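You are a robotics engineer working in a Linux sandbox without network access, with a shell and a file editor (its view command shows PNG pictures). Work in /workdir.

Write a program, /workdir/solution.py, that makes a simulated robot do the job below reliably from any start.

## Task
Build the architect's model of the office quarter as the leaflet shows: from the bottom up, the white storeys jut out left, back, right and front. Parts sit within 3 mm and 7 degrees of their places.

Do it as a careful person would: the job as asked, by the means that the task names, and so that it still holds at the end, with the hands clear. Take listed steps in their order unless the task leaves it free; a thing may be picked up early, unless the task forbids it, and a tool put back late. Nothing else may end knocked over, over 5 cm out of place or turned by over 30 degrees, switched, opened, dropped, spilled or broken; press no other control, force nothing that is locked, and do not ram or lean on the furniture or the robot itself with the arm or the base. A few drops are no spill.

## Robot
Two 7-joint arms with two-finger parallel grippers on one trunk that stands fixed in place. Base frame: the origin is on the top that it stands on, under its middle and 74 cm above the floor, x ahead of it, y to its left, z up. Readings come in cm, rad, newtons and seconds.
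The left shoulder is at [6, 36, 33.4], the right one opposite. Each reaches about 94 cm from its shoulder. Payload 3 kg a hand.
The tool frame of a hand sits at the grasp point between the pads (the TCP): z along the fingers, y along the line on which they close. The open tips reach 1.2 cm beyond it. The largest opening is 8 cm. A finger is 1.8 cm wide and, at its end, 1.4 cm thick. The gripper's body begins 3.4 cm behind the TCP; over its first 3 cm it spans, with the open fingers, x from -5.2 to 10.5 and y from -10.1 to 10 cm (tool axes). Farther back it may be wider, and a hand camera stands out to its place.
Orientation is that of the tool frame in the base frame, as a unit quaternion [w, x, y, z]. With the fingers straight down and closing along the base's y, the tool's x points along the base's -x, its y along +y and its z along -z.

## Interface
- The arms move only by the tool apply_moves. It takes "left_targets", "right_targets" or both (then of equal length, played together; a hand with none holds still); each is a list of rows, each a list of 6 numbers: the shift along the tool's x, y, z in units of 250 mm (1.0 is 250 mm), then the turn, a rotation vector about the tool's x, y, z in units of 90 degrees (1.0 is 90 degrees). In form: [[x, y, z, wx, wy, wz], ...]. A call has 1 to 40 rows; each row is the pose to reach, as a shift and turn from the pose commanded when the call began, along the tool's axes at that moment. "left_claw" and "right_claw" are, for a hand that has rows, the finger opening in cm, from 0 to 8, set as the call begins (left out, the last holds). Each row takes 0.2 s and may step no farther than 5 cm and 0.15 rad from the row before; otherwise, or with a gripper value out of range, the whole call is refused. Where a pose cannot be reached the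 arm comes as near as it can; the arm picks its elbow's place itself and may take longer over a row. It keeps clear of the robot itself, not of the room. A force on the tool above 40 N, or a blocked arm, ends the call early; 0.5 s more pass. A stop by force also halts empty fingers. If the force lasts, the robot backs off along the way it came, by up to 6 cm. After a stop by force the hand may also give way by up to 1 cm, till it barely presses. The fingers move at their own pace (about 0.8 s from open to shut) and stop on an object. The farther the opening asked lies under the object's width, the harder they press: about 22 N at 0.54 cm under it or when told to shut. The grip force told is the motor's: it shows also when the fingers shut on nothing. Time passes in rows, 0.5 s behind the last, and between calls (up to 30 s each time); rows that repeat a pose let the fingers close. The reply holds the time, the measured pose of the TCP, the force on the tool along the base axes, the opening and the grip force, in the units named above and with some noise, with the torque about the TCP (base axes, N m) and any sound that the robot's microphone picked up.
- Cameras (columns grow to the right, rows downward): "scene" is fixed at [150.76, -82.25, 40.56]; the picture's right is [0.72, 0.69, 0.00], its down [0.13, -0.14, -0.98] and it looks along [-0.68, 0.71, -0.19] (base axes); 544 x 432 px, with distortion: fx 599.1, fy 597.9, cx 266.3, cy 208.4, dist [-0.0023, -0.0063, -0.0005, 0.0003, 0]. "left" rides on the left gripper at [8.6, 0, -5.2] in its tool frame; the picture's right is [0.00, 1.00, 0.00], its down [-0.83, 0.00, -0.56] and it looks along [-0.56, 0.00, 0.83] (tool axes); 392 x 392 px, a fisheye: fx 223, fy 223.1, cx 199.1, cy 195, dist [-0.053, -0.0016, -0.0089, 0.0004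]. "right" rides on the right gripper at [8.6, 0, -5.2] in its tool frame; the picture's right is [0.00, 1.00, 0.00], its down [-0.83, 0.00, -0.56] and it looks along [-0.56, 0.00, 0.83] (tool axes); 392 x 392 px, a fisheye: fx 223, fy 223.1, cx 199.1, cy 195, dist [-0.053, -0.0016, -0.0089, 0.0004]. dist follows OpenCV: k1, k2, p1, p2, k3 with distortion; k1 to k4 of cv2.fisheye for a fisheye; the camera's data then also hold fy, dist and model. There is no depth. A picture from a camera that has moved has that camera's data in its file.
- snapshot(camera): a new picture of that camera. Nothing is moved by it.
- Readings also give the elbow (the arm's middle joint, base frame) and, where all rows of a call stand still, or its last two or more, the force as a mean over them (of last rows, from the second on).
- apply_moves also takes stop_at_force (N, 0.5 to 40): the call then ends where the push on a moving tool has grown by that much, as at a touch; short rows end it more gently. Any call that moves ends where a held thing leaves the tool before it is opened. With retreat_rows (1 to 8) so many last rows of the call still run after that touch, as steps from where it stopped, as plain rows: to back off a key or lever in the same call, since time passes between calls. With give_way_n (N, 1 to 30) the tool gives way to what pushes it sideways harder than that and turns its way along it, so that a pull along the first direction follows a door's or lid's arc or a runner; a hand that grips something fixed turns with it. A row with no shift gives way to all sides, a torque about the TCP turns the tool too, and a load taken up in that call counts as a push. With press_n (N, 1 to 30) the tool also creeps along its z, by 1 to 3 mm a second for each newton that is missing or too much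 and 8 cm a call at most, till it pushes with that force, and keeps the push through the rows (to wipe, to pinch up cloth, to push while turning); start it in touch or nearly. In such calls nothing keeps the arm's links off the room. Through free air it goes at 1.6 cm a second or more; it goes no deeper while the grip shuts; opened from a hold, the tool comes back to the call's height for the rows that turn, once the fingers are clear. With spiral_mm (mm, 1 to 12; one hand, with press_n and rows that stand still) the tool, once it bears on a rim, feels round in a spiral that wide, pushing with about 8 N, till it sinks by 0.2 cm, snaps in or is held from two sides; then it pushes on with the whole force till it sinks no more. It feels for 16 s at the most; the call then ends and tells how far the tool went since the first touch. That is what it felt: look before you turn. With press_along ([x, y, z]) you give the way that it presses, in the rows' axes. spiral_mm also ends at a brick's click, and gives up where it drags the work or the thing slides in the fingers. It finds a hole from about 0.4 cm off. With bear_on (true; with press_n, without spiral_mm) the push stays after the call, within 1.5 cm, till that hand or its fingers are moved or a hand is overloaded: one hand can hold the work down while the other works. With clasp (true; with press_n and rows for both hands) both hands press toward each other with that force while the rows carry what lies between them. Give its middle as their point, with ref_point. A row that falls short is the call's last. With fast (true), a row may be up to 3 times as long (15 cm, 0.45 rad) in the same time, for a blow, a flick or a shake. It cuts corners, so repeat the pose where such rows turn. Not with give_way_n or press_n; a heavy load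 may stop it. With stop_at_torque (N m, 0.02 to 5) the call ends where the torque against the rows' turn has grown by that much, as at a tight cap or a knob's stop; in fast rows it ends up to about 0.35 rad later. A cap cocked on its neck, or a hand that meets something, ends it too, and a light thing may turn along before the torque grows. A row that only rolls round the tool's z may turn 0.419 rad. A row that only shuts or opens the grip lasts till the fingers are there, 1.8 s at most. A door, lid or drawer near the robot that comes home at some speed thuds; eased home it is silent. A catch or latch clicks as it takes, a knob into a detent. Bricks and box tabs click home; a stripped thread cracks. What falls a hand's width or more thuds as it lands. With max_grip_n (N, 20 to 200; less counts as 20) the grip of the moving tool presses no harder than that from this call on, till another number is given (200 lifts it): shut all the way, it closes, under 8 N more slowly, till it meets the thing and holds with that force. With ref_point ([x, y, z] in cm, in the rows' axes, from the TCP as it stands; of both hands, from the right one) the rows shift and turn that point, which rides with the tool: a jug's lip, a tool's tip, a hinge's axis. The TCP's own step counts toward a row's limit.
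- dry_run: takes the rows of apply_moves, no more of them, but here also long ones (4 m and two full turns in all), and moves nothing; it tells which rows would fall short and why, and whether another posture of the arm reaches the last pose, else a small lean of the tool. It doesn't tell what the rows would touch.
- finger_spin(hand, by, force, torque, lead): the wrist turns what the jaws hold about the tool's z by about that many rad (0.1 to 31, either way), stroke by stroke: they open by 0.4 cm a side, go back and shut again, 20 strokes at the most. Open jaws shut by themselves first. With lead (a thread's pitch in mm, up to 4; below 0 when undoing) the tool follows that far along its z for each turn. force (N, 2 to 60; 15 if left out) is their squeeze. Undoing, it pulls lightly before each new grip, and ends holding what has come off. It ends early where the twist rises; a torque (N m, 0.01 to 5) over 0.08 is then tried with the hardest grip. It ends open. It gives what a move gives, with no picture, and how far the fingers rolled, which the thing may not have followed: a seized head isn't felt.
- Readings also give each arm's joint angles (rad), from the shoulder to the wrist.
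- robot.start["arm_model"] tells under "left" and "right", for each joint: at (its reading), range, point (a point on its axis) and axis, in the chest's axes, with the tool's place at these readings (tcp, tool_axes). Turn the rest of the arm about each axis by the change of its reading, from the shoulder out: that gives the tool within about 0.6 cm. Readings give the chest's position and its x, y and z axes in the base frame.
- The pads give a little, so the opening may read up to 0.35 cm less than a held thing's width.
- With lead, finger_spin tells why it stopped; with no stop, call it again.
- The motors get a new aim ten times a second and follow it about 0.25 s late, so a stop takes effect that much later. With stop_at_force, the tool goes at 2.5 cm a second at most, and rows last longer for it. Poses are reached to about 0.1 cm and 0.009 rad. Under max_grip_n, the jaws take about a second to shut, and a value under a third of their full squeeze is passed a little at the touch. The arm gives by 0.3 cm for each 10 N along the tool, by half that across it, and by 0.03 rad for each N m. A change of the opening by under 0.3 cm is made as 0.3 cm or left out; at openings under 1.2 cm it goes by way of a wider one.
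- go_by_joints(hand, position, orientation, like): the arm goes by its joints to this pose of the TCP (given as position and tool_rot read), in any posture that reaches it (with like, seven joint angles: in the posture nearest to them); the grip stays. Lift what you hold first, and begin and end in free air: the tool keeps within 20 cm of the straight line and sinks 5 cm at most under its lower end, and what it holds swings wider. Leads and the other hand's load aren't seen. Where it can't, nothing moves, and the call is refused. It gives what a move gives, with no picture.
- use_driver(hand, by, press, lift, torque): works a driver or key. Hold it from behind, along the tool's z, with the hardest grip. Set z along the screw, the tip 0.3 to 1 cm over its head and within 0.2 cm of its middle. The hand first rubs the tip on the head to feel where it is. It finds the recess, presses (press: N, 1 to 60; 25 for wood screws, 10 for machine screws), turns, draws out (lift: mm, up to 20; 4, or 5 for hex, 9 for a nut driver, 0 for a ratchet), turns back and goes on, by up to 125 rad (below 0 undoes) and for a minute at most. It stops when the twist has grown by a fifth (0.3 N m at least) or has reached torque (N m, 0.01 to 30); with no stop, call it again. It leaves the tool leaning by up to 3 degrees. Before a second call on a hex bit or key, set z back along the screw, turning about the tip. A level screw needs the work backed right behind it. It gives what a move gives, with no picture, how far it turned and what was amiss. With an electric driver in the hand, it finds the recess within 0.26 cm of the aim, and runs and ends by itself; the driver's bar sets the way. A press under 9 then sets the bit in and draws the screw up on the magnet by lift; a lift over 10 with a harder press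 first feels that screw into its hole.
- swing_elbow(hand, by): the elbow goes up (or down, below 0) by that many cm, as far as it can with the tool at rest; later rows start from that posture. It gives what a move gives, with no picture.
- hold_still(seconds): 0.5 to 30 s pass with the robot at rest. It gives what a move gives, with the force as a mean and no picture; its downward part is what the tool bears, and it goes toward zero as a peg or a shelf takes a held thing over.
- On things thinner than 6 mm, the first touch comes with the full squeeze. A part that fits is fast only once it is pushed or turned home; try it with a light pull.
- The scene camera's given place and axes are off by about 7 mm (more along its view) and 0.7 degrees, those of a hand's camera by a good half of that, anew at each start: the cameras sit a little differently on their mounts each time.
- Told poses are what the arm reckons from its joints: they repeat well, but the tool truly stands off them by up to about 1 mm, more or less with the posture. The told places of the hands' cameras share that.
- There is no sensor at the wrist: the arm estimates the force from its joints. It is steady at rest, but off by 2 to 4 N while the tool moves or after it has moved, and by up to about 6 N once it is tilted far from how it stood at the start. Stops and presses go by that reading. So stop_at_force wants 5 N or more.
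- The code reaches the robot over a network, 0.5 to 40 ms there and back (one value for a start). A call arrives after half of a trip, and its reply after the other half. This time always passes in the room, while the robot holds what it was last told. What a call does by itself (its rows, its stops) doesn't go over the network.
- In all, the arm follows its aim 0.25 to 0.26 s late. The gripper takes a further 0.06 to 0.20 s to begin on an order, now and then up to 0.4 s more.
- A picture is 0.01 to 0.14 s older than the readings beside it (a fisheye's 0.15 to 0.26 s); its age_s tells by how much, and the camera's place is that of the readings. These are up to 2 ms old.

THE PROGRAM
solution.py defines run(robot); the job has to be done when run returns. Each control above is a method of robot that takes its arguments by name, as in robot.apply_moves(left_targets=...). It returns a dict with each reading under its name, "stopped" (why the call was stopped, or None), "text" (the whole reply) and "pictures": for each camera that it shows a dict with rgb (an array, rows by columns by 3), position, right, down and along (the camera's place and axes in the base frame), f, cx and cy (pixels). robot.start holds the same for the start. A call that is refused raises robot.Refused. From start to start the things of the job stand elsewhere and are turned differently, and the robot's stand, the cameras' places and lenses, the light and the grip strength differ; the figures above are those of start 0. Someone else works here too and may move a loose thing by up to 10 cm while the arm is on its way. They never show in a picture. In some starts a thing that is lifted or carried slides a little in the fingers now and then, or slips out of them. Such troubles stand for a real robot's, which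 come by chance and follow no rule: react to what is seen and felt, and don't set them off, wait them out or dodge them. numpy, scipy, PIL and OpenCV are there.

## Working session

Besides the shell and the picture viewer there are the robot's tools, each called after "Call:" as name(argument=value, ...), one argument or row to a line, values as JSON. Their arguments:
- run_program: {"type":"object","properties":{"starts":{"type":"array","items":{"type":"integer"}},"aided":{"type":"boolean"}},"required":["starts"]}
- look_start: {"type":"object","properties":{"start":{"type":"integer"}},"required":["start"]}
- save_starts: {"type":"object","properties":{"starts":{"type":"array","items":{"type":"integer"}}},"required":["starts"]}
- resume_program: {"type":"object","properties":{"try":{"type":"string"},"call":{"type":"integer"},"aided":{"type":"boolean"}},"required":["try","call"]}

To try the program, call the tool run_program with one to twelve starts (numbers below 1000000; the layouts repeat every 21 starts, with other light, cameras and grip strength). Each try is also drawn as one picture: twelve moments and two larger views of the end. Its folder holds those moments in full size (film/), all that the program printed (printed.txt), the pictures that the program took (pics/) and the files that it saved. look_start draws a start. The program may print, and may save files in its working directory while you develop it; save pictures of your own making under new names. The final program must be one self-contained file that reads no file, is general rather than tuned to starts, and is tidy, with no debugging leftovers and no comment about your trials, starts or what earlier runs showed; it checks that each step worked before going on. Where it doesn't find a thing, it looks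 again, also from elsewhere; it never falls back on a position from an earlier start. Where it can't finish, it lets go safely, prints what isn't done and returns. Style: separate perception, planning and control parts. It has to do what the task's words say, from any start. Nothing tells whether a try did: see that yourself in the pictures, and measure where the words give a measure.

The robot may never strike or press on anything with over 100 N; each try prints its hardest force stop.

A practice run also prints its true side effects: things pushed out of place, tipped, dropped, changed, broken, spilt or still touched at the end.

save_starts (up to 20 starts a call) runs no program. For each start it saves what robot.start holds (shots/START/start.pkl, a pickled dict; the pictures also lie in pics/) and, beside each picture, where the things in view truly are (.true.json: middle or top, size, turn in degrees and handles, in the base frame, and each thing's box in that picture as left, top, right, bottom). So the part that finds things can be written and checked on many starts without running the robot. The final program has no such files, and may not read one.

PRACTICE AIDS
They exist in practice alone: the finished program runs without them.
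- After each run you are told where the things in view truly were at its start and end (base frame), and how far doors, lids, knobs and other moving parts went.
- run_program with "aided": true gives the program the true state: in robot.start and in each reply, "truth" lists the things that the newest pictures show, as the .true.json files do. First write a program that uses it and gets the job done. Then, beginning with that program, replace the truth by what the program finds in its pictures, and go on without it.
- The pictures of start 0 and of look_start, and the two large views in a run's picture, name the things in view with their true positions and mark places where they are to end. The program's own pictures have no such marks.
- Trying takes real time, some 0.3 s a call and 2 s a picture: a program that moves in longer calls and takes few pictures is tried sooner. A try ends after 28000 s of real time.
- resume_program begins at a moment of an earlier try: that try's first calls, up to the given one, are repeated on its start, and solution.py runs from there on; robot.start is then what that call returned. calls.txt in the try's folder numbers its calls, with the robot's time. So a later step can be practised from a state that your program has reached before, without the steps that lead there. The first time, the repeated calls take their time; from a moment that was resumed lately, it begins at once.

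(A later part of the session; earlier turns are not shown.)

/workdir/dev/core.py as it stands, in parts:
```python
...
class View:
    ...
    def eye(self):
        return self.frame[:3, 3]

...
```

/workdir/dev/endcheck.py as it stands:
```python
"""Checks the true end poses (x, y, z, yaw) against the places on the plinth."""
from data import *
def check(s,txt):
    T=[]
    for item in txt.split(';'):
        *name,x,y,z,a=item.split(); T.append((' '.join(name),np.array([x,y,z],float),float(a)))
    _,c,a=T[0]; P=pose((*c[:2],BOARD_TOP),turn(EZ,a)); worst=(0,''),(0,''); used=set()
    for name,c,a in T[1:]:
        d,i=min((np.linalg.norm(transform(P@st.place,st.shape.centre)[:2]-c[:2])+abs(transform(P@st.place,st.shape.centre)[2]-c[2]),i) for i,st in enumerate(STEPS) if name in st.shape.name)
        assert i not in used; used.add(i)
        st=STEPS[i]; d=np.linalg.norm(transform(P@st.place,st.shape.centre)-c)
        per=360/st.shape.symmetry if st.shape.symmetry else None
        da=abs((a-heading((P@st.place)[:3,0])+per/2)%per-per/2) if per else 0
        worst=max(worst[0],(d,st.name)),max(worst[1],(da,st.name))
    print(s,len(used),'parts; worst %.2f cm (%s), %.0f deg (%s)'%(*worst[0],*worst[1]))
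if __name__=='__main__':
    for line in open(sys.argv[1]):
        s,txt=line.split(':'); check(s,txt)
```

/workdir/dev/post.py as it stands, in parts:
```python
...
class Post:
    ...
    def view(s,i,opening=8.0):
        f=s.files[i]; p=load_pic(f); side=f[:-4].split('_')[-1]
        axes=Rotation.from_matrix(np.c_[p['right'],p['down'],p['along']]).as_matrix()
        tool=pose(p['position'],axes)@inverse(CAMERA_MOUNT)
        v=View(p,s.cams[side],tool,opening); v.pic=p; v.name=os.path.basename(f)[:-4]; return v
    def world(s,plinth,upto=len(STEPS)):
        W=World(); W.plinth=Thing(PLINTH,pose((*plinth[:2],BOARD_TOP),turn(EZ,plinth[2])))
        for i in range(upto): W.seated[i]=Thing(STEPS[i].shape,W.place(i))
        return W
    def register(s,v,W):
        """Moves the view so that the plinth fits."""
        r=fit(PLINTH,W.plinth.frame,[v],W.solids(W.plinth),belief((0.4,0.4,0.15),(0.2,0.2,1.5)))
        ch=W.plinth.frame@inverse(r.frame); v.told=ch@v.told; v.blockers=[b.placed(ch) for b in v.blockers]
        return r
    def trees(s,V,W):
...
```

```bash
cd /workdir/dev; cat > end030.txt <<'E'
1062: plinth 48.5 10.9 2.2 90; lobby 45.1 4.9 4.2 90; storey 45.0 6.2 11.3 90; storey 45.1 3.6 6.5 -90; storey 43.8 4.9 8.9 -180; storey 46.3 4.9 13.6 0; garden 45.1 4.9 15.6 90; top 45.1 4.8 17.3 -180; spire 45.2 4.8 20.4 0; wing 42.6 17.7 6.1 -90; wing 42.5 17.7 4.1 90; solar 42.6 17.7 7.5 90; hall 54.0 18.7 4.2 0; dome 54.1 18.7 6.4 0; bridge 53.5 10.9 3.3 -90; tree 55.9 5.1 4.1 0
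1063: plinth 49.0 12.8 2.2 90; lobby 45.6 6.8 4.2 -90; storey 45.6 8.2 11.3 90; storey 45.6 5.5 6.5 -90; storey 44.2 6.8 8.9 -180; storey 46.9 6.8 13.6 0; garden 45.5 6.8 15.6 0; top 45.6 6.8 17.3 0; spire 45.5 6.8 20.4 0; wing 43.1 19.6 6.1 -90; wing 43.1 19.6 4.1 -90; solar 43.1 19.6 7.5 90; hall 54.5 20.6 4.2 0; dome 54.5 20.5 6.4 0; bridge 54.1 12.8 3.3 -90; tree 56.4 7.0 4.1 0
1064: plinth 49.0 12.1 2.2 91; lobby 45.6 6.0 4.2 -179; storey 45.6 7.4 11.3 91; storey 46.9 6.1 13.6 1; storey 44.3 6.1 8.9 -179; storey 45.6 4.8 6.5 -89; garden 45.6 6.1 15.6 91; top 45.6 6.1 17.3 1; spire 45.6 6.1 20.4 0; wing 42.9 18.8 4.1 91; wing 43.0 18.8 6.1 -89; solar 43.0 18.7 7.5 -89; hall 54.4 19.9 4.2 0; dome 54.4 19.9 6.4 0; bridge 54.0 12.1 3.3 90; tree 56.4 6.3 4.1 0
1065: plinth 51.5 9.2 2.2 -91; lobby 55.1 15.2 4.2 179; storey 53.9 15.2 13.6 179; storey 55.1 13.9 11.3 -91; storey 55.1 16.5 6.5 89; storey 56.5 15.2 8.9 -1; garden 55.1 15.2 15.6 179; top 55.2 15.2 17.3 -1; spire 55.2 15.2 20.4 0; wing 57.3 2.3 4.1 -91; wing 57.3 2.3 6.1 89; solar 57.3 2.4 7.5 -91; hall 45.9 1.5 4.2 0; dome 45.9 1.6 6.4 0; bridge 46.5 9.4 3.3 89; tree 44.2 15.2 4.1 0
1066: plinth 48.4 15.4 2.2 90; lobby 44.9 9.4 4.2 0; storey 44.9 8.2 6.5 -90; storey 46.2 9.4 13.6 0; storey 43.6 9.5 8.9 180; storey 44.9 10.8 11.3 90; garden 44.9 9.4 15.6 90; top 44.9 9.4 17.3 0; spire 44.9 9.4 20.4 0; wing 42.4 22.2 6.1 -90; wing 42.4 22.2 4.1 -90; solar 42.4 22.2 7.5 -90; hall 53.9 23.1 4.2 0; dome 53.9 23.1 6.4 0; bridge 53.4 15.4 3.3 90; tree 55.7 9.6 4.1 0
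1067: plinth 49.0 12.8 2.2 90; lobby 45.6 6.8 4.2 -180; storey 46.9 6.8 13.6 0; storey 45.6 8.1 11.3 92; storey 44.3 6.8 8.9 -178; storey 45.6 5.6 6.5 -89; garden 45.6 6.8 15.6 -90; top 45.7 6.8 17.3 -90; spire 45.7 6.8 20.4 0; wing 43.1 19.6 6.1 90; wing 43.1 19.6 4.1 -90; solar 43.1 19.6 7.5 -90; hall 54.6 20.6 4.2 0; dome 54.6 20.6 6.4 0; bridge 54.0 12.8 3.3 91; tree 52.4 2.8 4.1 0
1068: plinth 49.0 12.9 2.2 90; lobby 45.5 6.9 4.2 180; storey 45.6 5.6 6.5 -90; storey 46.8 6.9 13.6 0; storey 44.2 6.9 8.9 180; storey 45.5 8.2 11.3 90; garden 45.6 6.9 15.6 90; top 45.6 6.9 17.3 1; spire 45.6 6.9 20.4 0; wing 43.1 19.6 6.1 -90; wing 43.0 19.6 4.1 -90; solar 43.1 19.6 7.5 90; hall 54.5 20.6 4.2 0; dome 54.5 20.6 6.4 0; bridge 54.0 12.9 3.3 -90; tree 48.6 19.9 4.1 0
1069: plinth 49.0 12.8 2.2 90; lobby 45.5 6.8 4.2 180; storey 45.6 8.2 11.3 90; storey 45.6 5.5 6.5 -90; storey 44.3 6.9 8.9 -179; storey 46.9 6.8 13.6 0; garden 45.6 6.8 15.6 90; top 45.6 6.8 17.3 90; spire 45.6 6.8 20.4 0; wing 43.1 19.6 4.1 -90; wing 43.0 19.6 6.1 90; solar 43.0 19.6 7.5 90; hall 54.6 20.6 4.2 0; dome 54.6 20.6 6.4 0; bridge 54.0 12.8 3.3 90; tree 52.4 2.8 4.1 0
1070: plinth 49.2 9.0 2.2 89; lobby 45.6 3.1 4.2 89; storey 45.7 4.5 11.3 88; storey 45.6 1.8 6.5 -91; storey 47.0 3.1 13.6 -1; storey 44.4 3.2 8.9 179; garden 45.7 3.2 15.6 88; top 45.7 3.1 17.3 -92; spire 45.7 3.2 20.4 0; wing 43.4 16.0 6.1 -91; wing 43.4 15.9 4.1 -91; solar 43.5 16.0 7.5 -91; hall 54.9 16.7 4.2 0; dome 55.0 16.7 6.4 0; bridge 54.2 8.9 3.3 89; tree 49.0 16.1 4.1 0
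1071: plinth 49.1 12.8 2.2 90; lobby 45.6 6.8 4.2 90; storey 46.9 6.8 13.6 0; storey 45.7 5.5 6.5 -90; storey 45.6 8.2 11.3 90; storey 44.4 6.8 8.9 -180; garden 45.7 6.8 15.6 0; top 45.7 6.8 17.3 0; spire 45.7 6.8 20.4 0; wing 43.2 19.5 6.1 -90; wing 43.2 19.6 4.1 90; solar 43.2 19.5 7.5 -90; hall 54.6 20.5 4.2 0; dome 54.6 20.5 6.4 0; bridge 54.1 12.8 3.3 -90; tree 48.7 19.7 4.1 0
1072: plinth 49.0 12.8 2.2 90; lobby 45.6 6.8 4.2 90; storey 45.6 5.6 6.5 -90; storey 46.9 6.9 13.6 0; storey 44.3 6.8 8.9 -180; storey 45.5 8.2 11.3 90; garden 45.6 6.8 15.6 -90; top 45.6 6.8 17.3 180; spire 45.6 6.9 20.4 0; wing 43.1 19.6 6.1 90; wing 43.1 19.6 4.1 -90; solar 43.1 19.6 7.5 -90; hall 54.6 20.6 4.2 0; dome 54.6 20.6 6.4 0; bridge 54.1 12.8 3.3 -90; tree 56.4 7.0 4.1 0
1073: plinth 48.7 13.2 2.2 91; lobby 45.3 7.2 4.2 -179; storey 46.6 7.1 13.6 1; storey 45.4 5.9 6.5 -89; storey 44.0 7.1 8.9 -179; storey 45.3 8.4 11.3 91; garden 45.3 7.1 15.6 1; top 45.3 7.1 17.3 91; spire 45.3 7.1 20.4 0; wing 42.7 19.8 6.1 -89; wing 42.6 19.8 4.1 -89; solar 42.7 19.8 7.5 -89; hall 54.1 21.1 4.2 0; dome 54.1 21.0 6.4 0; bridge 53.7 13.3 3.3 91; tree 56.2 7.5 4.1 0
E
python endcheck.py end030.txt
cat > t_post30.py <<'E'
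from post import *
from multiprocessing import Pool
R={1062:((48.5,10.9,90),)*2,1063:((49,12.8,90),)*2,1064:((48.9,12,90),(49,12.1,91)),1065:((51.4,9.2,-91),(51.5,9.2,-91)),1066:((48.3,15.4,90),(48.4,15.4,90)),1067:((49,12.8,90),)*2,1068:((49,12.8,90),(49,12.9,90)),1069:((49,12.8,90),)*2,1070:((49.2,9.1,89),(49.2,9,89)),1071:((49,12.8,90),(49.1,12.8,90)),1072:((49,12.8,90),)*2,1073:((48.7,13.2,91),)*2}
def one(s):
    p=Post('030_start%d'%s,R[s][0]); W=p.world(R[s][1])
    n=len(p.files); V=[p.view(i) for i in range(n-9,n)]
    V=[v for v in V if v.eye[2]>12 and p.register(v,W).score>.25]
    return '%d %d views: '%(s,len(V))+' | '.join('%.2f z%.2f t%.1f s%.2f n%d'%(np.hypot(*off[:2]),off[2],tilt,sc,seen) for name,off,tilt,sc,seen,_ in p.trees(V,W))
if __name__=='__main__':
    for s in R: print(one(s),flush=True)
E
timeout 560 python t_post30.py
```

```text
1062 15 parts; worst 0.22 cm (spire), 0 deg (storey jutting left)
1063 15 parts; worst 0.15 cm (storey jutting right), 0 deg (storey jutting left)
1064 15 parts; worst 0.16 cm (tree 4), 1 deg (footbridge)
1065 15 parts; worst 0.14 cm (solar roof), 0 deg (storey jutting front)
1066 15 parts; worst 0.11 cm (storey jutting left), 0 deg (storey jutting left)
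1067 15 parts; worst 0.20 cm (tower top), 2 deg (storey jutting back)
1068 15 parts; worst 0.15 cm (solar roof), 1 deg (tower top)
1069 15 parts; worst 0.15 cm (storey jutting right), 1 deg (storey jutting back)
1070 15 parts; worst 0.21 cm (solar roof), 1 deg (roof garden)
1071 15 parts; worst 0.15 cm (solar roof), 0 deg (storey jutting left)
1072 15 parts; worst 0.15 cm (storey jutting left), 0 deg (storey jutting left)
1073 15 parts; worst 0.16 cm (solar roof), 0 deg (storey jutting left)
1062 9 views: 0.04 z-0.07 t4.7 s0.62 n140 | 0.07 z-0.05 t2.1 s0.49 n84 | 0.01 z-0.05 t2.5 s0.58 n62 | 0.04 z-0.06 t2.1 s0.44 n100
1063 8 views: 0.05 z-0.06 t0.6 s0.53 n135 | 0.09 z-0.02 t1.6 s0.56 n169 | 0.05 z-0.02 t4.0 s0.59 n155 | 0.06 z-0.03 t1.7 s0.41 n127
1064 8 views: 0.03 z-0.01 t3.2 s0.54 n178 | 0.06 z0.01 t3.3 s0.53 n172 | 0.04 z-0.00 t3.1 s0.50 n139 | 0.05 z0.02 t2.0 s0.53 n174
1065 5 views: 0.05 z-0.06 t1.7 s0.56 n81 | 0.03 z-0.00 t2.8 s0.62 n98 | 0.06 z-0.02 t1.6 s0.58 n69 | 0.04 z-0.00 t2.2 s0.56 n82
1066 6 views: 0.03 z-0.04 t1.8 s0.51 n88 | 0.08 z-0.01 t1.6 s0.49 n114 | 0.05 z-0.02 t3.3 s0.52 n97 | 0.01 z-0.02 t1.7 s0.46 n100
1067 9 views: 0.05 z-0.00 t3.2 s0.53 n205 | 0.03 z0.01 t2.7 s0.51 n175 | 0.02 z-0.00 t2.8 s0.54 n135 | 0.06 z-0.00 t1.8 s0.53 n170
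1068 8 views: 0.04 z-0.02 t2.9 s0.59 n143 | 0.02 z-0.03 t2.4 s0.51 n101 | 0.07 z-0.01 t3.4 s0.59 n65 | 0.05 z-0.05 t2.5 s0.49 n92
1069 9 views: 0.07 z-0.04 t4.5 s0.59 n141 | 0.06 z-0.05 t3.6 s0.52 n94 | 0.07 z-0.04 t1.3 s0.60 n64 | 0.06 z-0.05 t3.7 s0.47 n98
1070 8 views: 0.05 z-0.05 t3.2 s0.54 n161 | 0.07 z-0.05 t2.3 s0.49 n90 | 0.10 z-0.03 t1.7 s0.60 n63 | 0.02 z-0.03 t0.8 s0.44 n123
1071 9 views: 0.03 z-0.01 t3.2 s0.50 n194 | 0.08 z-0.01 t2.6 s0.55 n222 | 0.17 z0.00 t3.8 s0.55 n200 | 0.02 z0.00 t3.7 s0.52 n196
1072 8 views: 0.06 z-0.03 t1.0 s0.53 n141 | 0.02 z-0.02 t2.7 s0.53 n177 | 0.08 z-0.02 t4.6 s0.49 n155 | 0.03 z-0.01 t3.8 s0.43 n132
1073 9 views: 0.05 z-0.02 t3.5 s0.51 n187 | 0.06 z0.01 t2.7 s0.55 n227 | 0.06 z0.01 t1.4 s0.54 n206 | 0.05 z0.02 t4.9 s0.53 n190
```

View /workdir/runs/030_start1067/film.png

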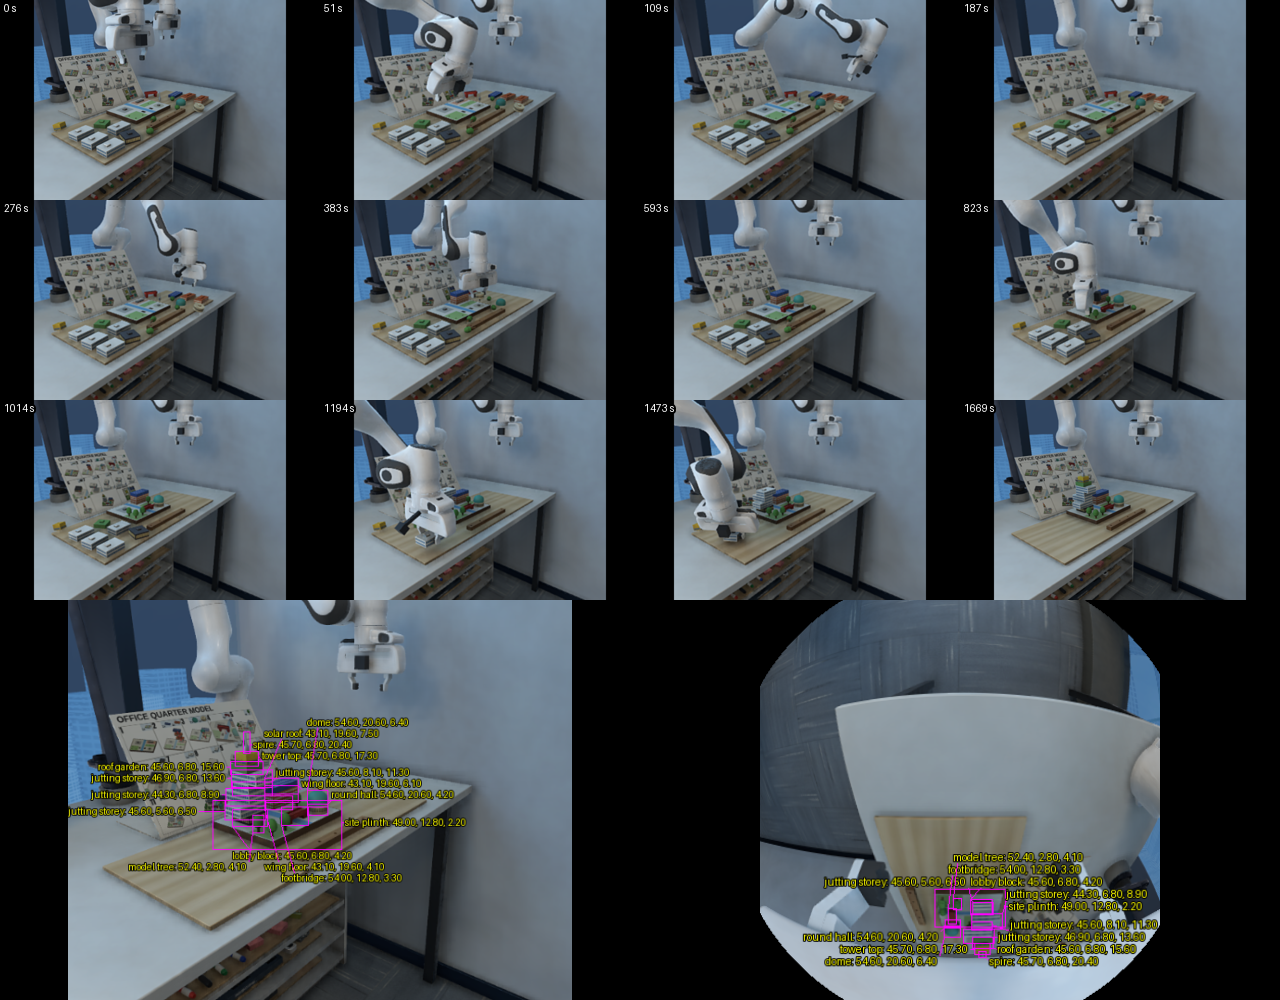

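```bash
cd /workdir
ls runs/030_start1067/film; cmp solution.py dev/solution_v24.py && echo same
```

```text
00_0s.png
01_51s.png
02_109s.png
03_187s.png
04_276s.png
05_383s.png
06_593s.png
07_823s.png
08_1014s.png
09_1194s.png
10_1473s.png
11_1669s.png
same
```

Call:
run_program(
  starts=[1074,1075,1076,1077,1078,1079,1080,1081,1082,1083,1084,1085],
)

```text
start 1074: the program ran to its end; ended at 1128 s after 550 calls; force stops 0; side effects: none; picture: runs/031_start1074/film.png
truly, at the start (base frame, cm): site plinth middle [49.4, 12.7, 2.2], turned 90.0 degrees; lobby block middle [65.8, -7.2, 2.4], turned 95.0 degrees; jutting storey middle [66.0, -18.4, 2.5], turned 90.0 degrees; jutting storey middle [58.0, -18.5, 2.5], turned -90.0 degrees; jutting storey middle [57.5, -7.1, 2.5], turned 90.0 degrees; jutting storey middle [49.8, -18.5, 2.5], turned 93.0 degrees; roof garden middle [49.9, -5.3, 2.1], turned -17.0 degrees; tower top middle [39.7, -4.5, 2.1], turned -157.0 degrees; spire middle [68.4, 22.2, 3.7], turned 168.0 degrees; wing floor middle [60.0, 47.9, 2.3], turned -58.0 degrees; wing floor middle [52.9, 37.0, 2.3], turned 4.0 degrees; solar roof middle [49.5, 49.9, 1.6], turned -77.0 degrees; round hall middle [65.2, 32.3, 2.4], turned 90.0 degrees; dome middle [57.4, 29.8, 2.4], turned 102.0 degrees; footbridge middle [39.3, 41.6, 2.6], turned 98.0 degrees; model tree middle [64.6, -1.1, 2.0], turned 54.0 degrees
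truly, at the end (base frame, cm): site plinth middle [49.4, 12.8, 2.2], turned 90.0 degrees; lobby block middle [45.9, 6.8, 4.2], turned -180.0 degrees; jutting storey middle [46.0, 8.1, 11.3], turned 90.0 degrees; jutting storey middle [46.0, 5.4, 6.5], turned -90.0 degrees; jutting storey middle [47.2, 6.8, 13.6], turned 1.0 degrees; jutting storey middle [44.7, 6.7, 8.9], turned -180.0 degrees; roof garden middle [46.0, 6.7, 15.6], turned -89.0 degrees; tower top middle [46.0, 6.7, 17.3], turned 1.0 degrees; spire middle [46.0, 6.7, 20.4], turned 118.0 degrees; wing floor middle [43.4, 19.5, 4.1], turned -90.0 degrees; wing floor middle [43.4, 19.5, 6.1], turned -90.0 degrees; solar roof middle [43.4, 19.5, 7.5], turned 90.0 degrees; round hall middle [54.9, 20.6, 4.2], turned 80.0 degrees; dome middle [54.9, 20.5, 6.4], turned 129.0 degrees; footbridge middle [54.4, 12.8, 3.3], turned -90.0 degrees; model tree middle [56.8, 7.0, 4.1], turned 30.0 degrees
The model is built.

start 1075: the program ran to its end; ended at 1172 s after 561 calls; force stops 0; side effects: none; picture: runs/031_start1075/film.png
truly, at the start (base frame, cm): site plinth middle [47.4, 16.1, 2.2], turned 89.0 degrees; lobby block middle [66.4, -3.1, 2.4], turned 174.0 degrees; jutting storey middle [63.4, -15.4, 2.5], turned 89.0 degrees; jutting storey middle [55.4, -15.4, 2.5], turned -91.0 degrees; jutting storey middle [55.1, -4.0, 2.5], turned 89.0 degrees; jutting storey middle [47.1, -15.1, 2.5], turned 92.0 degrees; roof garden middle [47.3, -6.6, 2.1], turned 0.0 degrees; tower top middle [40.1, -12.1, 2.1], turned 60.0 degrees; spire middle [67.1, 13.3, 3.7], turned -156.0 degrees; wing floor middle [65.1, 44.1, 2.3], turned 177.0 degrees; wing floor middle [56.3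, 46.4, 2.3], turned 85.0 degrees; solar roof middle [47.4, 45.1, 1.7], turned 45.0 degrees; round hall middle [63.8, 35.3, 2.4], turned 89.0 degrees; dome middle [55.3, 35.5, 2.4], turned 89.0 degrees; footbridge middle [38.0, 36.7, 2.2], turned -6.0 degrees; model tree middle [67.1, 8.2, 2.0], turned 169.0 degrees
truly, at the end (base frame, cm): site plinth middle [47.5, 16.1, 2.2], turned 89.0 degrees; lobby block middle [43.9, 10.2, 4.2], turned 179.0 degrees; jutting storey middle [42.7, 10.2, 8.9], turned 179.0 degrees; jutting storey middle [43.9, 8.9, 6.5], turned -91.0 degrees; jutting storey middle [45.3, 10.2, 13.6], turned -1.0 degrees; jutting storey middle [44.0, 11.5, 11.3], turned 89.0 degrees; roof garden middle [43.9, 10.2, 15.6], turned 89.0 degrees; tower top middle [43.9, 10.2, 17.3], turned 89.0 degrees; spire middle [43.9, 10.2, 20.4], turned 167.0 degrees; wing floor middle [41.6, 23.0, 4.1], turned 89.0 degrees; wing floor middle [41.6, 22.9, 6.1], turned -91.0 degrees; solar roof middle [41.6, 22.9, 7.5], turned -91.0 degrees; round hall middle [53.1, 23.7, 4.2], turned 90.0 degrees; dome middle [53.1, 23.7, 6.4], turned 56.0 degrees; footbridge middle [52.5, 16.0, 3.3], turned 89.0 degrees; model tree middle [54.7, 10.2, 4.1], turned -32.0 degrees
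The model is built.

start 1076: the program ran to its end; ended at 6370 s after 1616 calls; force stops 0; side effects: model tree0 is still touched; picture: runs/031_start1076/film.png
truly, at the start (base frame, cm): site plinth middle [48.4, 12.1, 2.2], turned 89.0 degrees; lobby block middle [69.8, 4.7, 2.1], turned 94.0 degrees; jutting storey middle [64.9, -17.0, 2.5], turned -81.0 degrees; jutting storey middle [56.3, -19.1, 2.5], turned 118.0 degrees; jutting storey middle [56.2, -7.9, 2.5], turned 89.0 degrees; jutting storey middle [48.3, -19.1, 2.5], turned 92.0 degrees; roof garden middle [47.9, -7.9, 2.1], turned 81.0 degrees; tower top middle [41.0, -20.0, 2.1], turned -90.0 degrees; spire middle [69.6, 22.1, 2.8], turned -43.0 degrees; wing floor middle [65.2, 42.4, 2.3], turned 92.0 degrees; wing floor middle [57.5, 50.1, 2.1], turned 78.0 degrees; solar roof middle [48.7, 42.6, 1.7], turned 94.0 degrees; round hall middle [67.2, 28.2, 2.4], turned -103.0 degrees; dome middle [50.3, 33.7, 2.4], turned 9.0 degrees; footbridge middle [40.3, 35.0, 2.6], turned 50.0 degrees; model tree middle [67.4, -1.9, 2.0], turned 102.0 degrees
truly, at the end (base frame, cm): site plinth middle [48.4, 12.1, 2.2], turned 89.0 degrees; lobby block middle [69.8, 4.7, 2.1], turned 94.0 degrees; jutting storey middle [64.9, -17.0, 2.5], turned -81.0 degrees; jutting storey middle [56.3, -19.1, 2.5], turned 118.0 degrees; jutting storey middle [56.2, -7.9, 2.5], turned 89.0 degrees; jutting storey middle [48.3, -19.1, 2.5], turned 92.0 degrees; roof garden middle [47.9, -7.9, 2.1], turned 81.0 degrees; tower top middle [41.0, -20.0, 2.1], turned -90.0 degrees; spire middle [69.6, 22.1, 2.8], turned -43.0 degrees; wing floor middle [42.5, 19.0, 4.1], turned 89.0 degrees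; wing floor middle [42.4, 19.0, 6.1], turned -90.0 degrees; solar roof middle [42.4, 19.0, 7.5], turned -90.0 degrees; round hall middle [54.0, 19.8, 4.2], turned -45.0 degrees; dome middle [54.0, 19.8, 6.4], turned 0.0 degrees; footbridge middle [53.4, 12.1, 3.3], turned -91.0 degrees; model tree middle [50.0, 50.0, 29.2], turned -15.0 degrees
d has no clear way back.
While recovering: the right hand has no clear way back.
lobby block: no hand gets at the lobby block, so it is slid aside.
lobby block: the right hand has no clear way back.
While recovering: the right hand has no clear way back.
While recovering: the right hand has no clear way back.
While recovering: the right hand has no clear way back.
While recovering: the right hand has no clear way back.
lobby block: the right hand has no clear way back.
While recovering: the right hand has no clear way back.
While recovering: the right hand has no clear way back.
While recovering: the right hand has no clear way back.
While recovering: the right hand has no clear way back.
lobby block: the right hand has no clear way back.
While recovering: the right hand has no clear way back.
While recovering: the right hand has no clear way back.
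While recovering: the right hand has no clear way back.
While recovering: the right hand has no clear way back.
lobby block: the right hand has no clear way back.
While recovering: the right hand has no clear way back.
While recovering: the right hand has no clear way back.
While recovering: the right hand has no clear way back.
While recovering: the right hand has no clear way back.
lobby block: the right hand has no clear way back.
While recovering: the right hand has no clear way back.
While recovering: the right hand has no clear way back.
While recovering: the right hand has no clear way back.
While recovering: the right hand has no clear way back.
lobby block: the right hand has no clear way back.
While recovering: the right hand has no clear way back.
While recovering: the right hand has no clear way back.
While recovering: the right hand has no clear way back.
While recovering: the right hand has no clear way back.
lobby block: the right hand has no clear way back.
While recovering: the right hand has no clear way back.
While recovering: the right hand has no clear way back.
While recovering: the right hand has no clear way back.
While recovering: the right hand has no clear way back.
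While recovering: the right hand has no clear way back.
While recovering: the right hand has no clear way back.
While recovering: the right hand has no clear way back.
While recovering: the right hand has no clear way back.
Stopped: the right hand has no clear way back.
Not done: tree 3, tree 4, lobby block, storey jutting left, storey jutting back, storey jutting right, storey jutting front, roof garden, tower top, spire.

start 1077: the program ran to its end; ended at 1224 s after 587 calls; force stops 0; side effects: none; picture: runs/031_start1077/film.png
truly, at the start (base frame, cm): site plinth middle [49.0, 12.8, 2.2], turned 90.0 degrees; lobby block middle [67.9, -10.4, 2.4], turned -3.0 degrees; jutting storey middle [65.5, -18.4, 2.5], turned 90.0 degrees; jutting storey middle [57.5, -18.5, 2.5], turned -90.0 degrees; jutting storey middle [57.0, -7.1, 2.5], turned 90.0 degrees; jutting storey middle [49.2, -18.4, 2.5], turned 93.0 degrees; roof garden middle [48.7, -7.2, 2.1], turned 82.0 degrees; tower top middle [42.5, -8.0, 2.1], turned -78.0 degrees; spire middle [63.2, 13.6, 3.7], turned 176.0 degrees; wing floor middle [66.9, 50.1, 2.2], turned 138.0 degrees; wing floor middle [56.6, 44.6, 2.3], turned 100.0 degrees; solar roof middle [49.0, 43.3, 1.7], turned 95.0 degrees; round hall middle [70.9, 36.7, 2.0], turned -145.0 degrees; dome middle [56.5, 32.3, 2.4], turned 90.0 degrees; footbridge middle [42.0, 42.0, 2.6], turned -63.0 degrees; model tree middle [70.4, 17.8, 2.5], turned 82.0 degrees
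truly, at the end (base frame, cm): site plinth middle [49.1, 12.8, 2.2], turned 90.0 degrees; lobby block middle [45.6, 6.8, 4.2], turned 0.0 degrees; jutting storey middle [45.7, 8.2, 11.3], turned 90.0 degrees; jutting storey middle [45.6, 5.6, 6.5], turned -90.0 degrees; jutting storey middle [44.4, 6.9, 8.9], turned 180.0 degrees; jutting storey middle [46.9, 6.9, 13.6], turned 0.0 degrees; roof garden middle [45.7, 6.9, 15.6], turned 0.0 degrees; tower top middle [45.7, 6.8, 17.3], turned 0.0 degrees; spire middle [45.7, 6.8, 20.4], turned 172.0 degrees; wing floor middle [43.2, 19.6, 6.1], turned 90.0 degrees; wing floor middle [43.1, 19.6, 4.1], turned 90.0 degrees; solar roof middle [43.2, 19.7, 7.5], turned -91.0 degrees; round hall middle [54.6, 20.6, 4.2], turned -130.0 degrees; dome middle [54.6, 20.5, 6.4], turned 74.0 degrees; footbridge middle [54.1, 12.8, 3.3], turned -90.0 degrees; model tree middle [48.7, 19.8, 4.1], turned -94.0 degrees
tree 4: it leans in its hole.
The model is built.

start 1078: the program ran to its end; ended at 1582 s after 744 calls; force stops 0; side effects: none; picture: runs/031_start1078/film.png
truly, at the start (base frame, cm): site plinth middle [49.0, 12.8, 2.2], turned 90.0 degrees; lobby block middle [65.3, -7.2, 2.4], turned 95.0 degrees; jutting storey middle [65.5, -18.4, 2.5], turned 90.0 degrees; jutting storey middle [57.5, -18.5, 2.5], turned -90.0 degrees; jutting storey middle [57.0, -7.1, 2.5], turned 90.0 degrees; jutting storey middle [48.9, -22.2, 2.5], turned -124.0 degrees; roof garden middle [47.6, -12.7, 2.1], turned 133.0 degrees; tower top middle [33.7, -14.7, 1.2], turned 12.0 degrees; spire middle [71.9, 7.3, 0.6], turned -103.0 degrees; wing floor middle [65.5, 43.3, 2.3], turned 93.0 degrees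; wing floor middle [57.3, 43.3, 2.3], turned 86.0 degrees; solar roof middle [48.0, 49.7, 1.7], turned -117.0 degrees; round hall middle [70.4, 25.5, 2.1], turned 120.0 degrees; dome middle [70.6, 12.8, 2.1], turned 174.0 degrees; footbridge middle [39.6, 35.7, 2.6], turned -18.0 degrees; model tree middle [68.0, 17.3, 2.3], turned 132.0 degrees
truly, at the end (base frame, cm): site plinth middle [49.1, 12.8, 2.2], turned 90.0 degrees; lobby block middle [45.6, 6.8, 4.2], turned -180.0 degrees; jutting storey middle [45.6, 8.2, 11.3], turned 90.0 degrees; jutting storey middle [46.9, 6.9, 13.6], turned 0.0 degrees; jutting storey middle [44.3, 6.9, 8.9], turned -180.0 degrees; jutting storey middle [45.7, 5.5, 6.5], turned -90.0 degrees; roof garden middle [45.6, 6.9, 15.6], turned 180.0 degrees; tower top middle [45.5, 6.9, 17.3], turned 0.0 degrees; spire middle [45.5, 6.9, 20.4], turned 109.0 degrees; wing floor middle [43.1, 19.6, 6.1], turned 90.0 degrees; wing floor middle [43.1, 19.6, 4.1], turned -90.0 degrees; solar roof middle [43.1, 19.6, 7.5], turned 90.0 degrees; round hall middle [54.6, 20.7, 4.2], turned 107.0 degrees; dome middle [54.6, 20.7, 6.4], turned 88.0 degrees; footbridge middle [54.1, 12.9, 3.3], turned -90.0 degrees; model tree middle [56.5, 7.1, 4.1], turned 90.0 degrees
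tree 2: the tree is not where it was.
tree 1: it leans in its hole.
tree 1: it leans in its hole.
tree 3: it leans in its hole.
spire: there is no room for the hand at the spire.
spire: the fingers did not close on the spire.
The model is built.

start 1079: the program ran to its end; ended at 1265 s after 585 calls; force stops 0; side effects: none; picture: runs/031_start1079/film.png
truly, at the start (base frame, cm): site plinth middle [44.1, 18.5, 2.2], turned 91.0 degrees; lobby block middle [64.5, 4.0, 2.4], turned 168.0 degrees; jutting storey middle [61.1, -12.4, 2.5], turned 91.0 degrees; jutting storey middle [53.1, -12.6, 2.5], turned -89.0 degrees; jutting storey middle [52.5, -1.2, 2.5], turned 91.0 degrees; jutting storey middle [43.7, -15.1, 2.5], turned -10.0 degrees; roof garden middle [44.2, -1.5, 2.1], turned 83.0 degrees; tower top middle [35.0, -16.6, 2.1], turned 73.0 degrees; spire middle [60.6, 48.6, 3.7], turned 169.0 degrees; wing floor middle [58.3, 55.5, 2.3], turned -93.0 degrees; wing floor middle [51.9, 49.1, 2.3], turned 87.0 degrees; solar roof middle [43.6, 49.0, 1.7], turned 96.0 degrees; round hall middle [60.3, 43.1, 2.4], turned 33.0 degrees; dome middle [47.9, 38.0, 2.4], turned -2.0 degrees; footbridge middle [29.2, 37.0, 1.0], turned 89.0 degrees; model tree middle [57.0, 12.5, 2.1], turned 173.0 degrees
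truly, at the end (base frame, cm): site plinth middle [44.1, 18.5, 2.2], turned 91.0 degrees; lobby block middle [40.8, 12.5, 4.2], turned -89.0 degrees; jutting storey middle [40.8, 13.9, 11.3], turned 91.0 degrees; jutting storey middle [40.8, 11.2, 6.5], turned -89.0 degrees; jutting storey middle [39.5, 12.6, 8.9], turned -179.0 degrees; jutting storey middle [42.1, 12.6, 13.6], turned 1.0 degrees; roof garden middle [40.8, 12.5, 15.6], turned 91.0 degrees; tower top middle [40.9, 12.5, 17.3], turned -89.0 degrees; spire middle [40.9, 12.4, 20.4], turned 127.0 degrees; wing floor middle [38.1, 25.2, 6.1], turned -89.0 degrees; wing floor middle [38.1, 25.2, 4.1], turned 91.0 degrees; solar roof middle [38.1, 25.1, 7.5], turned -89.0 degrees; round hall middle [49.5, 26.4, 4.2], turned -24.0 degrees; dome middle [49.6, 26.4, 6.4], turned 25.0 degrees; footbridge middle [49.1, 18.6, 3.3], turned 91.0 degrees; model tree middle [51.6, 12.9, 4.1], turned -89.0 degrees
dome: the dome slipped out of the fingers.
tree 3: the tree is not where it was.
The model is built.

start 1080: the program ran to its end; ended at 1089 s after 525 calls; force stops 0; side effects: none; picture: runs/031_start1080/film.png
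truly, at the start (base frame, cm): site plinth middle [49.2, 8.1, 2.2], turned 88.0 degrees; lobby block middle [67.6, -13.4, 2.4], turned 179.0 degrees; jutting storey middle [64.4, -23.8, 2.5], turned 88.0 degrees; jutting storey middle [56.5, -22.3, 2.5], turned 71.0 degrees; jutting storey middle [56.4, -12.2, 2.5], turned 88.0 degrees; jutting storey middle [48.2, -23.1, 2.5], turned 91.0 degrees; roof garden middle [48.1, -11.9, 2.1], turned 80.0 degrees; tower top middle [38.7, -11.3, 2.1], turned 150.0 degrees; spire middle [63.0, 5.7, 3.7], turned 40.0 degrees; wing floor middle [67.0, 41.8, 2.3], turned -63.0 degrees; wing floor middle [58.7, 38.2, 2.3], turned 84.0 degrees; solar roof middle [51.8, 38.5, 1.7], turned -89.0 degrees; round hall middle [66.0, 26.9, 2.4], turned 88.0 degrees; dome middle [58.5, 26.5, 2.4], turned -155.0 degrees; footbridge middle [40.7, 30.8, 2.6], turned -65.0 degrees; model tree middle [73.7, -0.9, 1.1], turned 90.0 degrees
truly, at the end (base frame, cm): site plinth middle [49.2, 8.1, 2.2], turned 88.0 degrees; lobby block middle [45.5, 2.2, 4.2], turned -92.0 degrees; jutting storey middle [45.5, 1.0, 6.5], turned -92.0 degrees; jutting storey middle [45.6, 3.5, 11.3], turned 87.0 degrees; jutting storey middle [44.2, 2.3, 8.9], turned 178.0 degrees; jutting storey middle [46.8, 2.2, 13.6], turned -3.0 degrees; roof garden middle [45.5, 2.3, 15.6], turned 88.0 degrees; tower top middle [45.5, 2.3, 17.3], turned -92.0 degrees; spire middle [45.5, 2.3, 20.4], turned 2.0 degrees; wing floor middle [43.5, 15.1, 4.1], turned -92.0 degrees; wing floor middle [43.5, 15.1, 6.1], turned -92.0 degrees; solar roof middle [43.5, 15.1, 7.5], turned -92.0 degrees; round hall middle [55.1, 15.6, 4.2], turned 78.0 degrees; dome middle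 [55.1, 15.7, 6.4], turned 178.0 degrees; footbridge middle [54.2, 7.8, 3.3], turned -92.0 degrees; model tree middle [52.1, -2.0, 4.1], turned -17.0 degrees
tree 3: it leans in its hole.
The model is built.

start 1081: the program ran to its end; ended at 1235 s after 589 calls; force stops 0; side effects: none; picture: runs/031_start1081/film.png
truly, at the start (base frame, cm): site plinth middle [47.6, 9.3, 2.2], turned -3.0 degrees; lobby block middle [69.4, -7.4, 2.4], turned -115.0 degrees; jutting storey middle [65.5, -18.3, 2.5], turned 90.0 degrees; jutting storey middle [57.5, -18.4, 2.5], turned -90.0 degrees; jutting storey middle [58.6, -7.4, 2.5], turned 96.0 degrees; jutting storey middle [49.2, -18.2, 2.5], turned 93.0 degrees; roof garden middle [48.7, -7.0, 2.1], turned 82.0 degrees; tower top middle [36.3, -10.9, 1.8], turned 139.0 degrees; spire middle [61.1, 2.7, 2.2], turned 55.0 degrees; wing floor middle [66.3, 41.3, 2.3], turned -161.0 degrees; wing floor middle [57.6, 43.4, 2.3], turned 86.0 degrees; solar roof middle [47.4, 45.9, 1.7], turned -163.0 degrees; round hall middle [65.2, 32.4, 2.4], turned 90.0 degrees; dome middle [51.7, 27.9, 2.4], turned 124.0 degrees; footbridge middle [39.2, 30.2, 2.6], turned -44.0 degrees; model tree middle [68.2, -0.4, 2.0], turned 131.0 degrees
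truly, at the end (base frame, cm): site plinth middle [47.6, 9.3, 2.2], turned -3.0 degrees; lobby block middle [41.9, 13.1, 4.2], turned 177.0 degrees; jutting storey middle [41.9, 11.8, 13.6], turned -93.0 degrees; jutting storey middle [43.2, 13.1, 11.3], turned -3.0 degrees; jutting storey middle [40.6, 13.1, 6.5], turned 177.0 degrees; jutting storey middle [42.0, 14.4, 8.9], turned 87.0 degrees; roof garden middle [41.9, 13.1, 15.6], turned 87.0 degrees; tower top middle [42.0, 13.1, 17.3], turned 177.0 degrees; spire middle [42.0, 13.1, 20.4], turned 24.0 degrees; wing floor middle [54.8, 14.9, 4.1], turned 177.0 degrees; wing floor middle [54.8, 14.9, 6.1], turned 177.0 degrees; solar roof middle [54.8, 14.8, 7.5], turned 177.0 degrees; round hall middle [55.2, 3.3, 4.2], turned 36.0 degrees; dome middle [55.2, 3.3, 6.4], turned 129.0 degrees; footbridge middle [47.4, 4.2, 3.3], turned 177.0 degrees; model tree middle [41.5, 2.2, 4.1], turned -63.0 degrees
upper wing floor: the wing floor is not where it was.
tree 2: it leans in its hole.
tree 2: it leans in its hole.
The model is built.

start 1082: the program ran to its end; ended at 1142 s after 546 calls; force stops 0; side effects: none; picture: runs/031_start1082/film.png
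truly, at the start (base frame, cm): site plinth middle [49.0, 12.8, 2.2], turned 90.0 degrees; lobby block middle [65.3, -7.2, 2.4], turned 95.0 degrees; jutting storey middle [65.5, -18.4, 2.5], turned 90.0 degrees; jutting storey middle [57.5, -18.5, 2.5], turned -90.0 degrees; jutting storey middle [57.0, -7.1, 2.5], turned 90.0 degrees; jutting storey middle [49.2, -18.4, 2.5], turned 93.0 degrees; roof garden middle [48.7, -7.2, 2.1], turned 82.0 degrees; tower top middle [37.0, -18.2, 2.0], turned 132.0 degrees; spire middle [70.2, 11.0, 2.8], turned -16.0 degrees; wing floor middle [70.0, 45.6, 2.2], turned 73.0 degrees; wing floor middle [57.3, 43.3, 2.3], turned 86.0 degrees; solar roof middle [47.6, 40.3, 1.7], turned -105.0 degrees; round hall middle [65.0, 32.3, 2.4], turned 90.0 degrees; dome middle [56.5, 32.3, 2.4], turned 90.0 degrees; footbridge middle [38.7, 38.7, 2.6], turned 85.0 degrees; model tree middle [62.4, 6.1, 2.0], turned -140.0 degrees
truly, at the end (base frame, cm): site plinth middle [49.0, 12.8, 2.2], turned 90.0 degrees; lobby block middle [45.6, 6.8, 4.2], turned -180.0 degrees; jutting storey middle [46.9, 6.8, 13.6], turned 0.0 degrees; jutting storey middle [45.6, 5.5, 6.5], turned -90.0 degrees; jutting storey middle [45.5, 8.2, 11.3], turned 90.0 degrees; jutting storey middle [44.3, 6.8, 8.9], turned -180.0 degrees; roof garden middle [45.6, 6.9, 15.6], turned 0.0 degrees; tower top middle [45.6, 6.9, 17.3], turned -89.0 degrees; spire middle [45.7, 6.9, 20.4], turned -31.0 degrees; wing floor middle [43.0, 19.5, 6.1], turned -90.0 degrees; wing floor middle [43.1, 19.5, 4.1], turned -90.0 degrees; solar roof middle [43.0, 19.5, 7.5], turned 90.0 degrees; round hall middle [54.6, 20.6, 4.2], turned 78.0 degrees; dome middle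 [54.6, 20.6, 6.4], turned 82.0 degrees; footbridge middle [54.1, 12.8, 3.3], turned -90.0 degrees; model tree middle [56.4, 7.0, 4.1], turned 1.0 degrees
footbridge: the footbridge slipped out of the fingers.
The model is built.

start 1083: the program ran to its end; ended at 1161 s after 547 calls; force stops 0; side effects: none; picture: runs/031_start1083/film.png
truly, at the start (base frame, cm): site plinth middle [48.5, 10.9, 2.2], turned 90.0 degrees; lobby block middle [64.9, -11.3, 2.4], turned 118.0 degrees; jutting storey middle [65.0, -20.3, 2.5], turned 90.0 degrees; jutting storey middle [57.0, -20.4, 2.5], turned -90.0 degrees; jutting storey middle [56.5, -9.0, 2.5], turned 90.0 degrees; jutting storey middle [48.7, -20.3, 2.5], turned 93.0 degrees; roof garden middle [48.2, -9.1, 2.1], turned 82.0 degrees; tower top middle [36.2, -15.8, 1.9], turned 141.0 degrees; spire middle [57.5, 35.2, 3.7], turned 148.0 degrees; wing floor middle [69.5, 41.2, 2.2], turned 80.0 degrees; wing floor middle [60.1, 45.4, 2.3], turned 178.0 degrees; solar roof middle [47.1, 36.8, 1.7], turned 135.0 degrees; round hall middle [68.8, 8.6, 2.4], turned -180.0 degrees; dome middle [56.0, 30.4, 2.4], turned 90.0 degrees; footbridge middle [39.8, 45.4, 2.6], turned 22.0 degrees; model tree middle [61.3, 5.0, 2.2], turned -99.0 degrees
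truly, at the end (base frame, cm): site plinth middle [48.4, 11.1, 2.2], turned 90.0 degrees; lobby block middle [44.9, 5.1, 4.2], turned 90.0 degrees; jutting storey middle [45.0, 6.4, 11.3], turned 90.0 degrees; jutting storey middle [45.0, 3.8, 6.5], turned -90.0 degrees; jutting storey middle [43.7, 5.1, 8.9], turned -180.0 degrees; jutting storey middle [46.3, 5.1, 13.6], turned 0.0 degrees; roof garden middle [45.0, 5.1, 15.6], turned -180.0 degrees; tower top middle [45.0, 5.1, 17.3], turned -180.0 degrees; spire middle [44.9, 5.0, 20.4], turned 98.0 degrees; wing floor middle [42.5, 17.8, 6.1], turned -90.0 degrees; wing floor middle [42.4, 17.9, 4.1], turned 90.0 degrees; solar roof middle [42.5, 17.8, 7.5], turned 90.0 degrees; round hall middle [53.9, 18.9, 4.2], turned 177.0 degrees; dome middle [53.9, 18.9, 6.4], turned 44.0 degrees; footbridge middle [53.4, 11.1, 3.3], turned -90.0 degrees; model tree middle [55.8, 5.3, 4.1], turned 0.0 degrees
lower wing floor: the tree is not where it was.
storey jutting left: the storey slipped out of the fingers.
roof garden: the roof garden slipped out of the fingers.
The model is built.

start 1084: the program ran to its end; ended at 1053 s after 530 calls; force stops 0; side effects: none; picture: runs/031_start1084/film.png
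truly, at the start (base frame, cm): site plinth middle [49.0, 12.8, 2.2], turned 90.0 degrees; lobby block middle [66.5, -4.9, 2.4], turned -66.0 degrees; jutting storey middle [65.5, -18.4, 2.5], turned 90.0 degrees; jutting storey middle [57.5, -18.5, 2.5], turned -90.0 degrees; jutting storey middle [57.0, -7.1, 2.5], turned 90.0 degrees; jutting storey middle [49.2, -18.4, 2.5], turned 93.0 degrees; roof garden middle [48.7, -7.2, 2.1], turned 82.0 degrees; tower top middle [37.8, -14.5, 2.1], turned 13.0 degrees; spire middle [62.7, 11.2, 3.7], turned 165.0 degrees; wing floor middle [70.6, 42.5, 2.0], turned 77.0 degrees; wing floor middle [57.3, 43.3, 2.3], turned 86.0 degrees; solar roof middle [50.1, 46.9, 1.7], turned -102.0 degrees; round hall middle [52.4, 29.6, 2.4], turned -144.0 degrees; dome middle [48.9, 37.2, 2.4], turned 83.0 degrees; footbridge middle [37.2, 39.2, 2.2], turned -35.0 degrees; model tree middle [68.7, 1.6, 2.0], turned -6.0 degrees
truly, at the end (base frame, cm): site plinth middle [49.0, 12.8, 2.2], turned 90.0 degrees; lobby block middle [45.5, 6.8, 4.2], turned -90.0 degrees; jutting storey middle [45.5, 8.2, 11.3], turned 90.0 degrees; jutting storey middle [45.5, 5.5, 6.5], turned -90.0 degrees; jutting storey middle [44.2, 6.9, 8.9], turned 180.0 degrees; jutting storey middle [46.8, 6.9, 13.6], turned 0.0 degrees; roof garden middle [45.6, 6.9, 15.6], turned 0.0 degrees; tower top middle [45.6, 6.8, 17.3], turned 180.0 degrees; spire middle [45.6, 6.8, 20.4], turned 141.0 degrees; wing floor middle [43.1, 19.6, 6.1], turned -90.0 degrees; wing floor middle [43.1, 19.6, 4.1], turned -90.0 degrees; solar roof middle [43.1, 19.6, 7.5], turned 90.0 degrees; round hall middle [54.5, 20.6, 4.2], turned -60.0 degrees; dome middle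 [54.5, 20.5, 6.4], turned 66.0 degrees; footbridge middle [54.0, 12.8, 3.3], turned -90.0 degrees; model tree middle [56.4, 7.1, 4.1], turned 30.0 degrees
tree 2: it leans in its hole.
The model is built.

start 1085: the program ran to its end; ended at 1099 s after 530 calls; force stops 0; side effects: none; picture: runs/031_start1085/film.png
truly, at the start (base frame, cm): site plinth middle [48.9, 12.0, 2.2], turned 90.0 degrees; lobby block middle [65.3, -7.9, 2.4], turned 95.0 degrees; jutting storey middle [65.6, -19.1, 2.5], turned 90.0 degrees; jutting storey middle [57.6, -19.3, 2.5], turned -90.0 degrees; jutting storey middle [57.0, -7.9, 2.5], turned 90.0 degrees; jutting storey middle [47.3, -22.5, 2.5], turned -67.0 degrees; roof garden middle [48.7, -8.0, 2.1], turned 82.0 degrees; tower top middle [36.4, -20.4, 1.8], turned -5.0 degrees; spire middle [73.3, 23.1, 0.7], turned 90.0 degrees; wing floor middle [68.2, 46.9, 2.3], turned -145.0 degrees; wing floor middle [57.1, 42.5, 2.3], turned 86.0 degrees; solar roof middle [47.2, 44.2, 1.7], turned -45.0 degrees; round hall middle [50.1, 28.6, 2.4], turned -20.0 degrees; dome middle [57.3, 28.5, 2.4], turned 178.0 degrees; footbridge middle [39.7, 39.5, 2.6], turned -93.0 degrees; model tree middle [68.2, 0.5, 2.0], turned 33.0 degrees
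truly, at the end (base frame, cm): site plinth middle [48.9, 12.0, 2.2], turned 90.0 degrees; lobby block middle [45.5, 6.0, 4.2], turned -180.0 degrees; jutting storey middle [45.5, 7.4, 11.3], turned 90.0 degrees; jutting storey middle [46.8, 6.0, 13.6], turned 0.0 degrees; jutting storey middle [44.2, 6.0, 8.9], turned 180.0 degrees; jutting storey middle [45.5, 4.7, 6.5], turned -90.0 degrees; roof garden middle [45.4, 6.0, 15.6], turned 90.0 degrees; tower top middle [45.4, 6.0, 17.3], turned -90.0 degrees; spire middle [45.4, 5.9, 20.4], turned -141.0 degrees; wing floor middle [43.0, 18.7, 4.1], turned 90.0 degrees; wing floor middle [43.0, 18.7, 6.1], turned -90.0 degrees; solar roof middle [43.0, 18.7, 7.5], turned -90.0 degrees; round hall middle [54.4, 19.7, 4.2], turned 91.0 degrees; dome middle [54.4, 19.7, 6.4], turned -141.0 degrees; footbridge middle [54.0, 12.0, 3.3], turned 90.0 degrees; model tree middle [52.4, 2.0, 4.1], turned -76.0 degrees
spire: the spire is not where it was.
The model is built.
```

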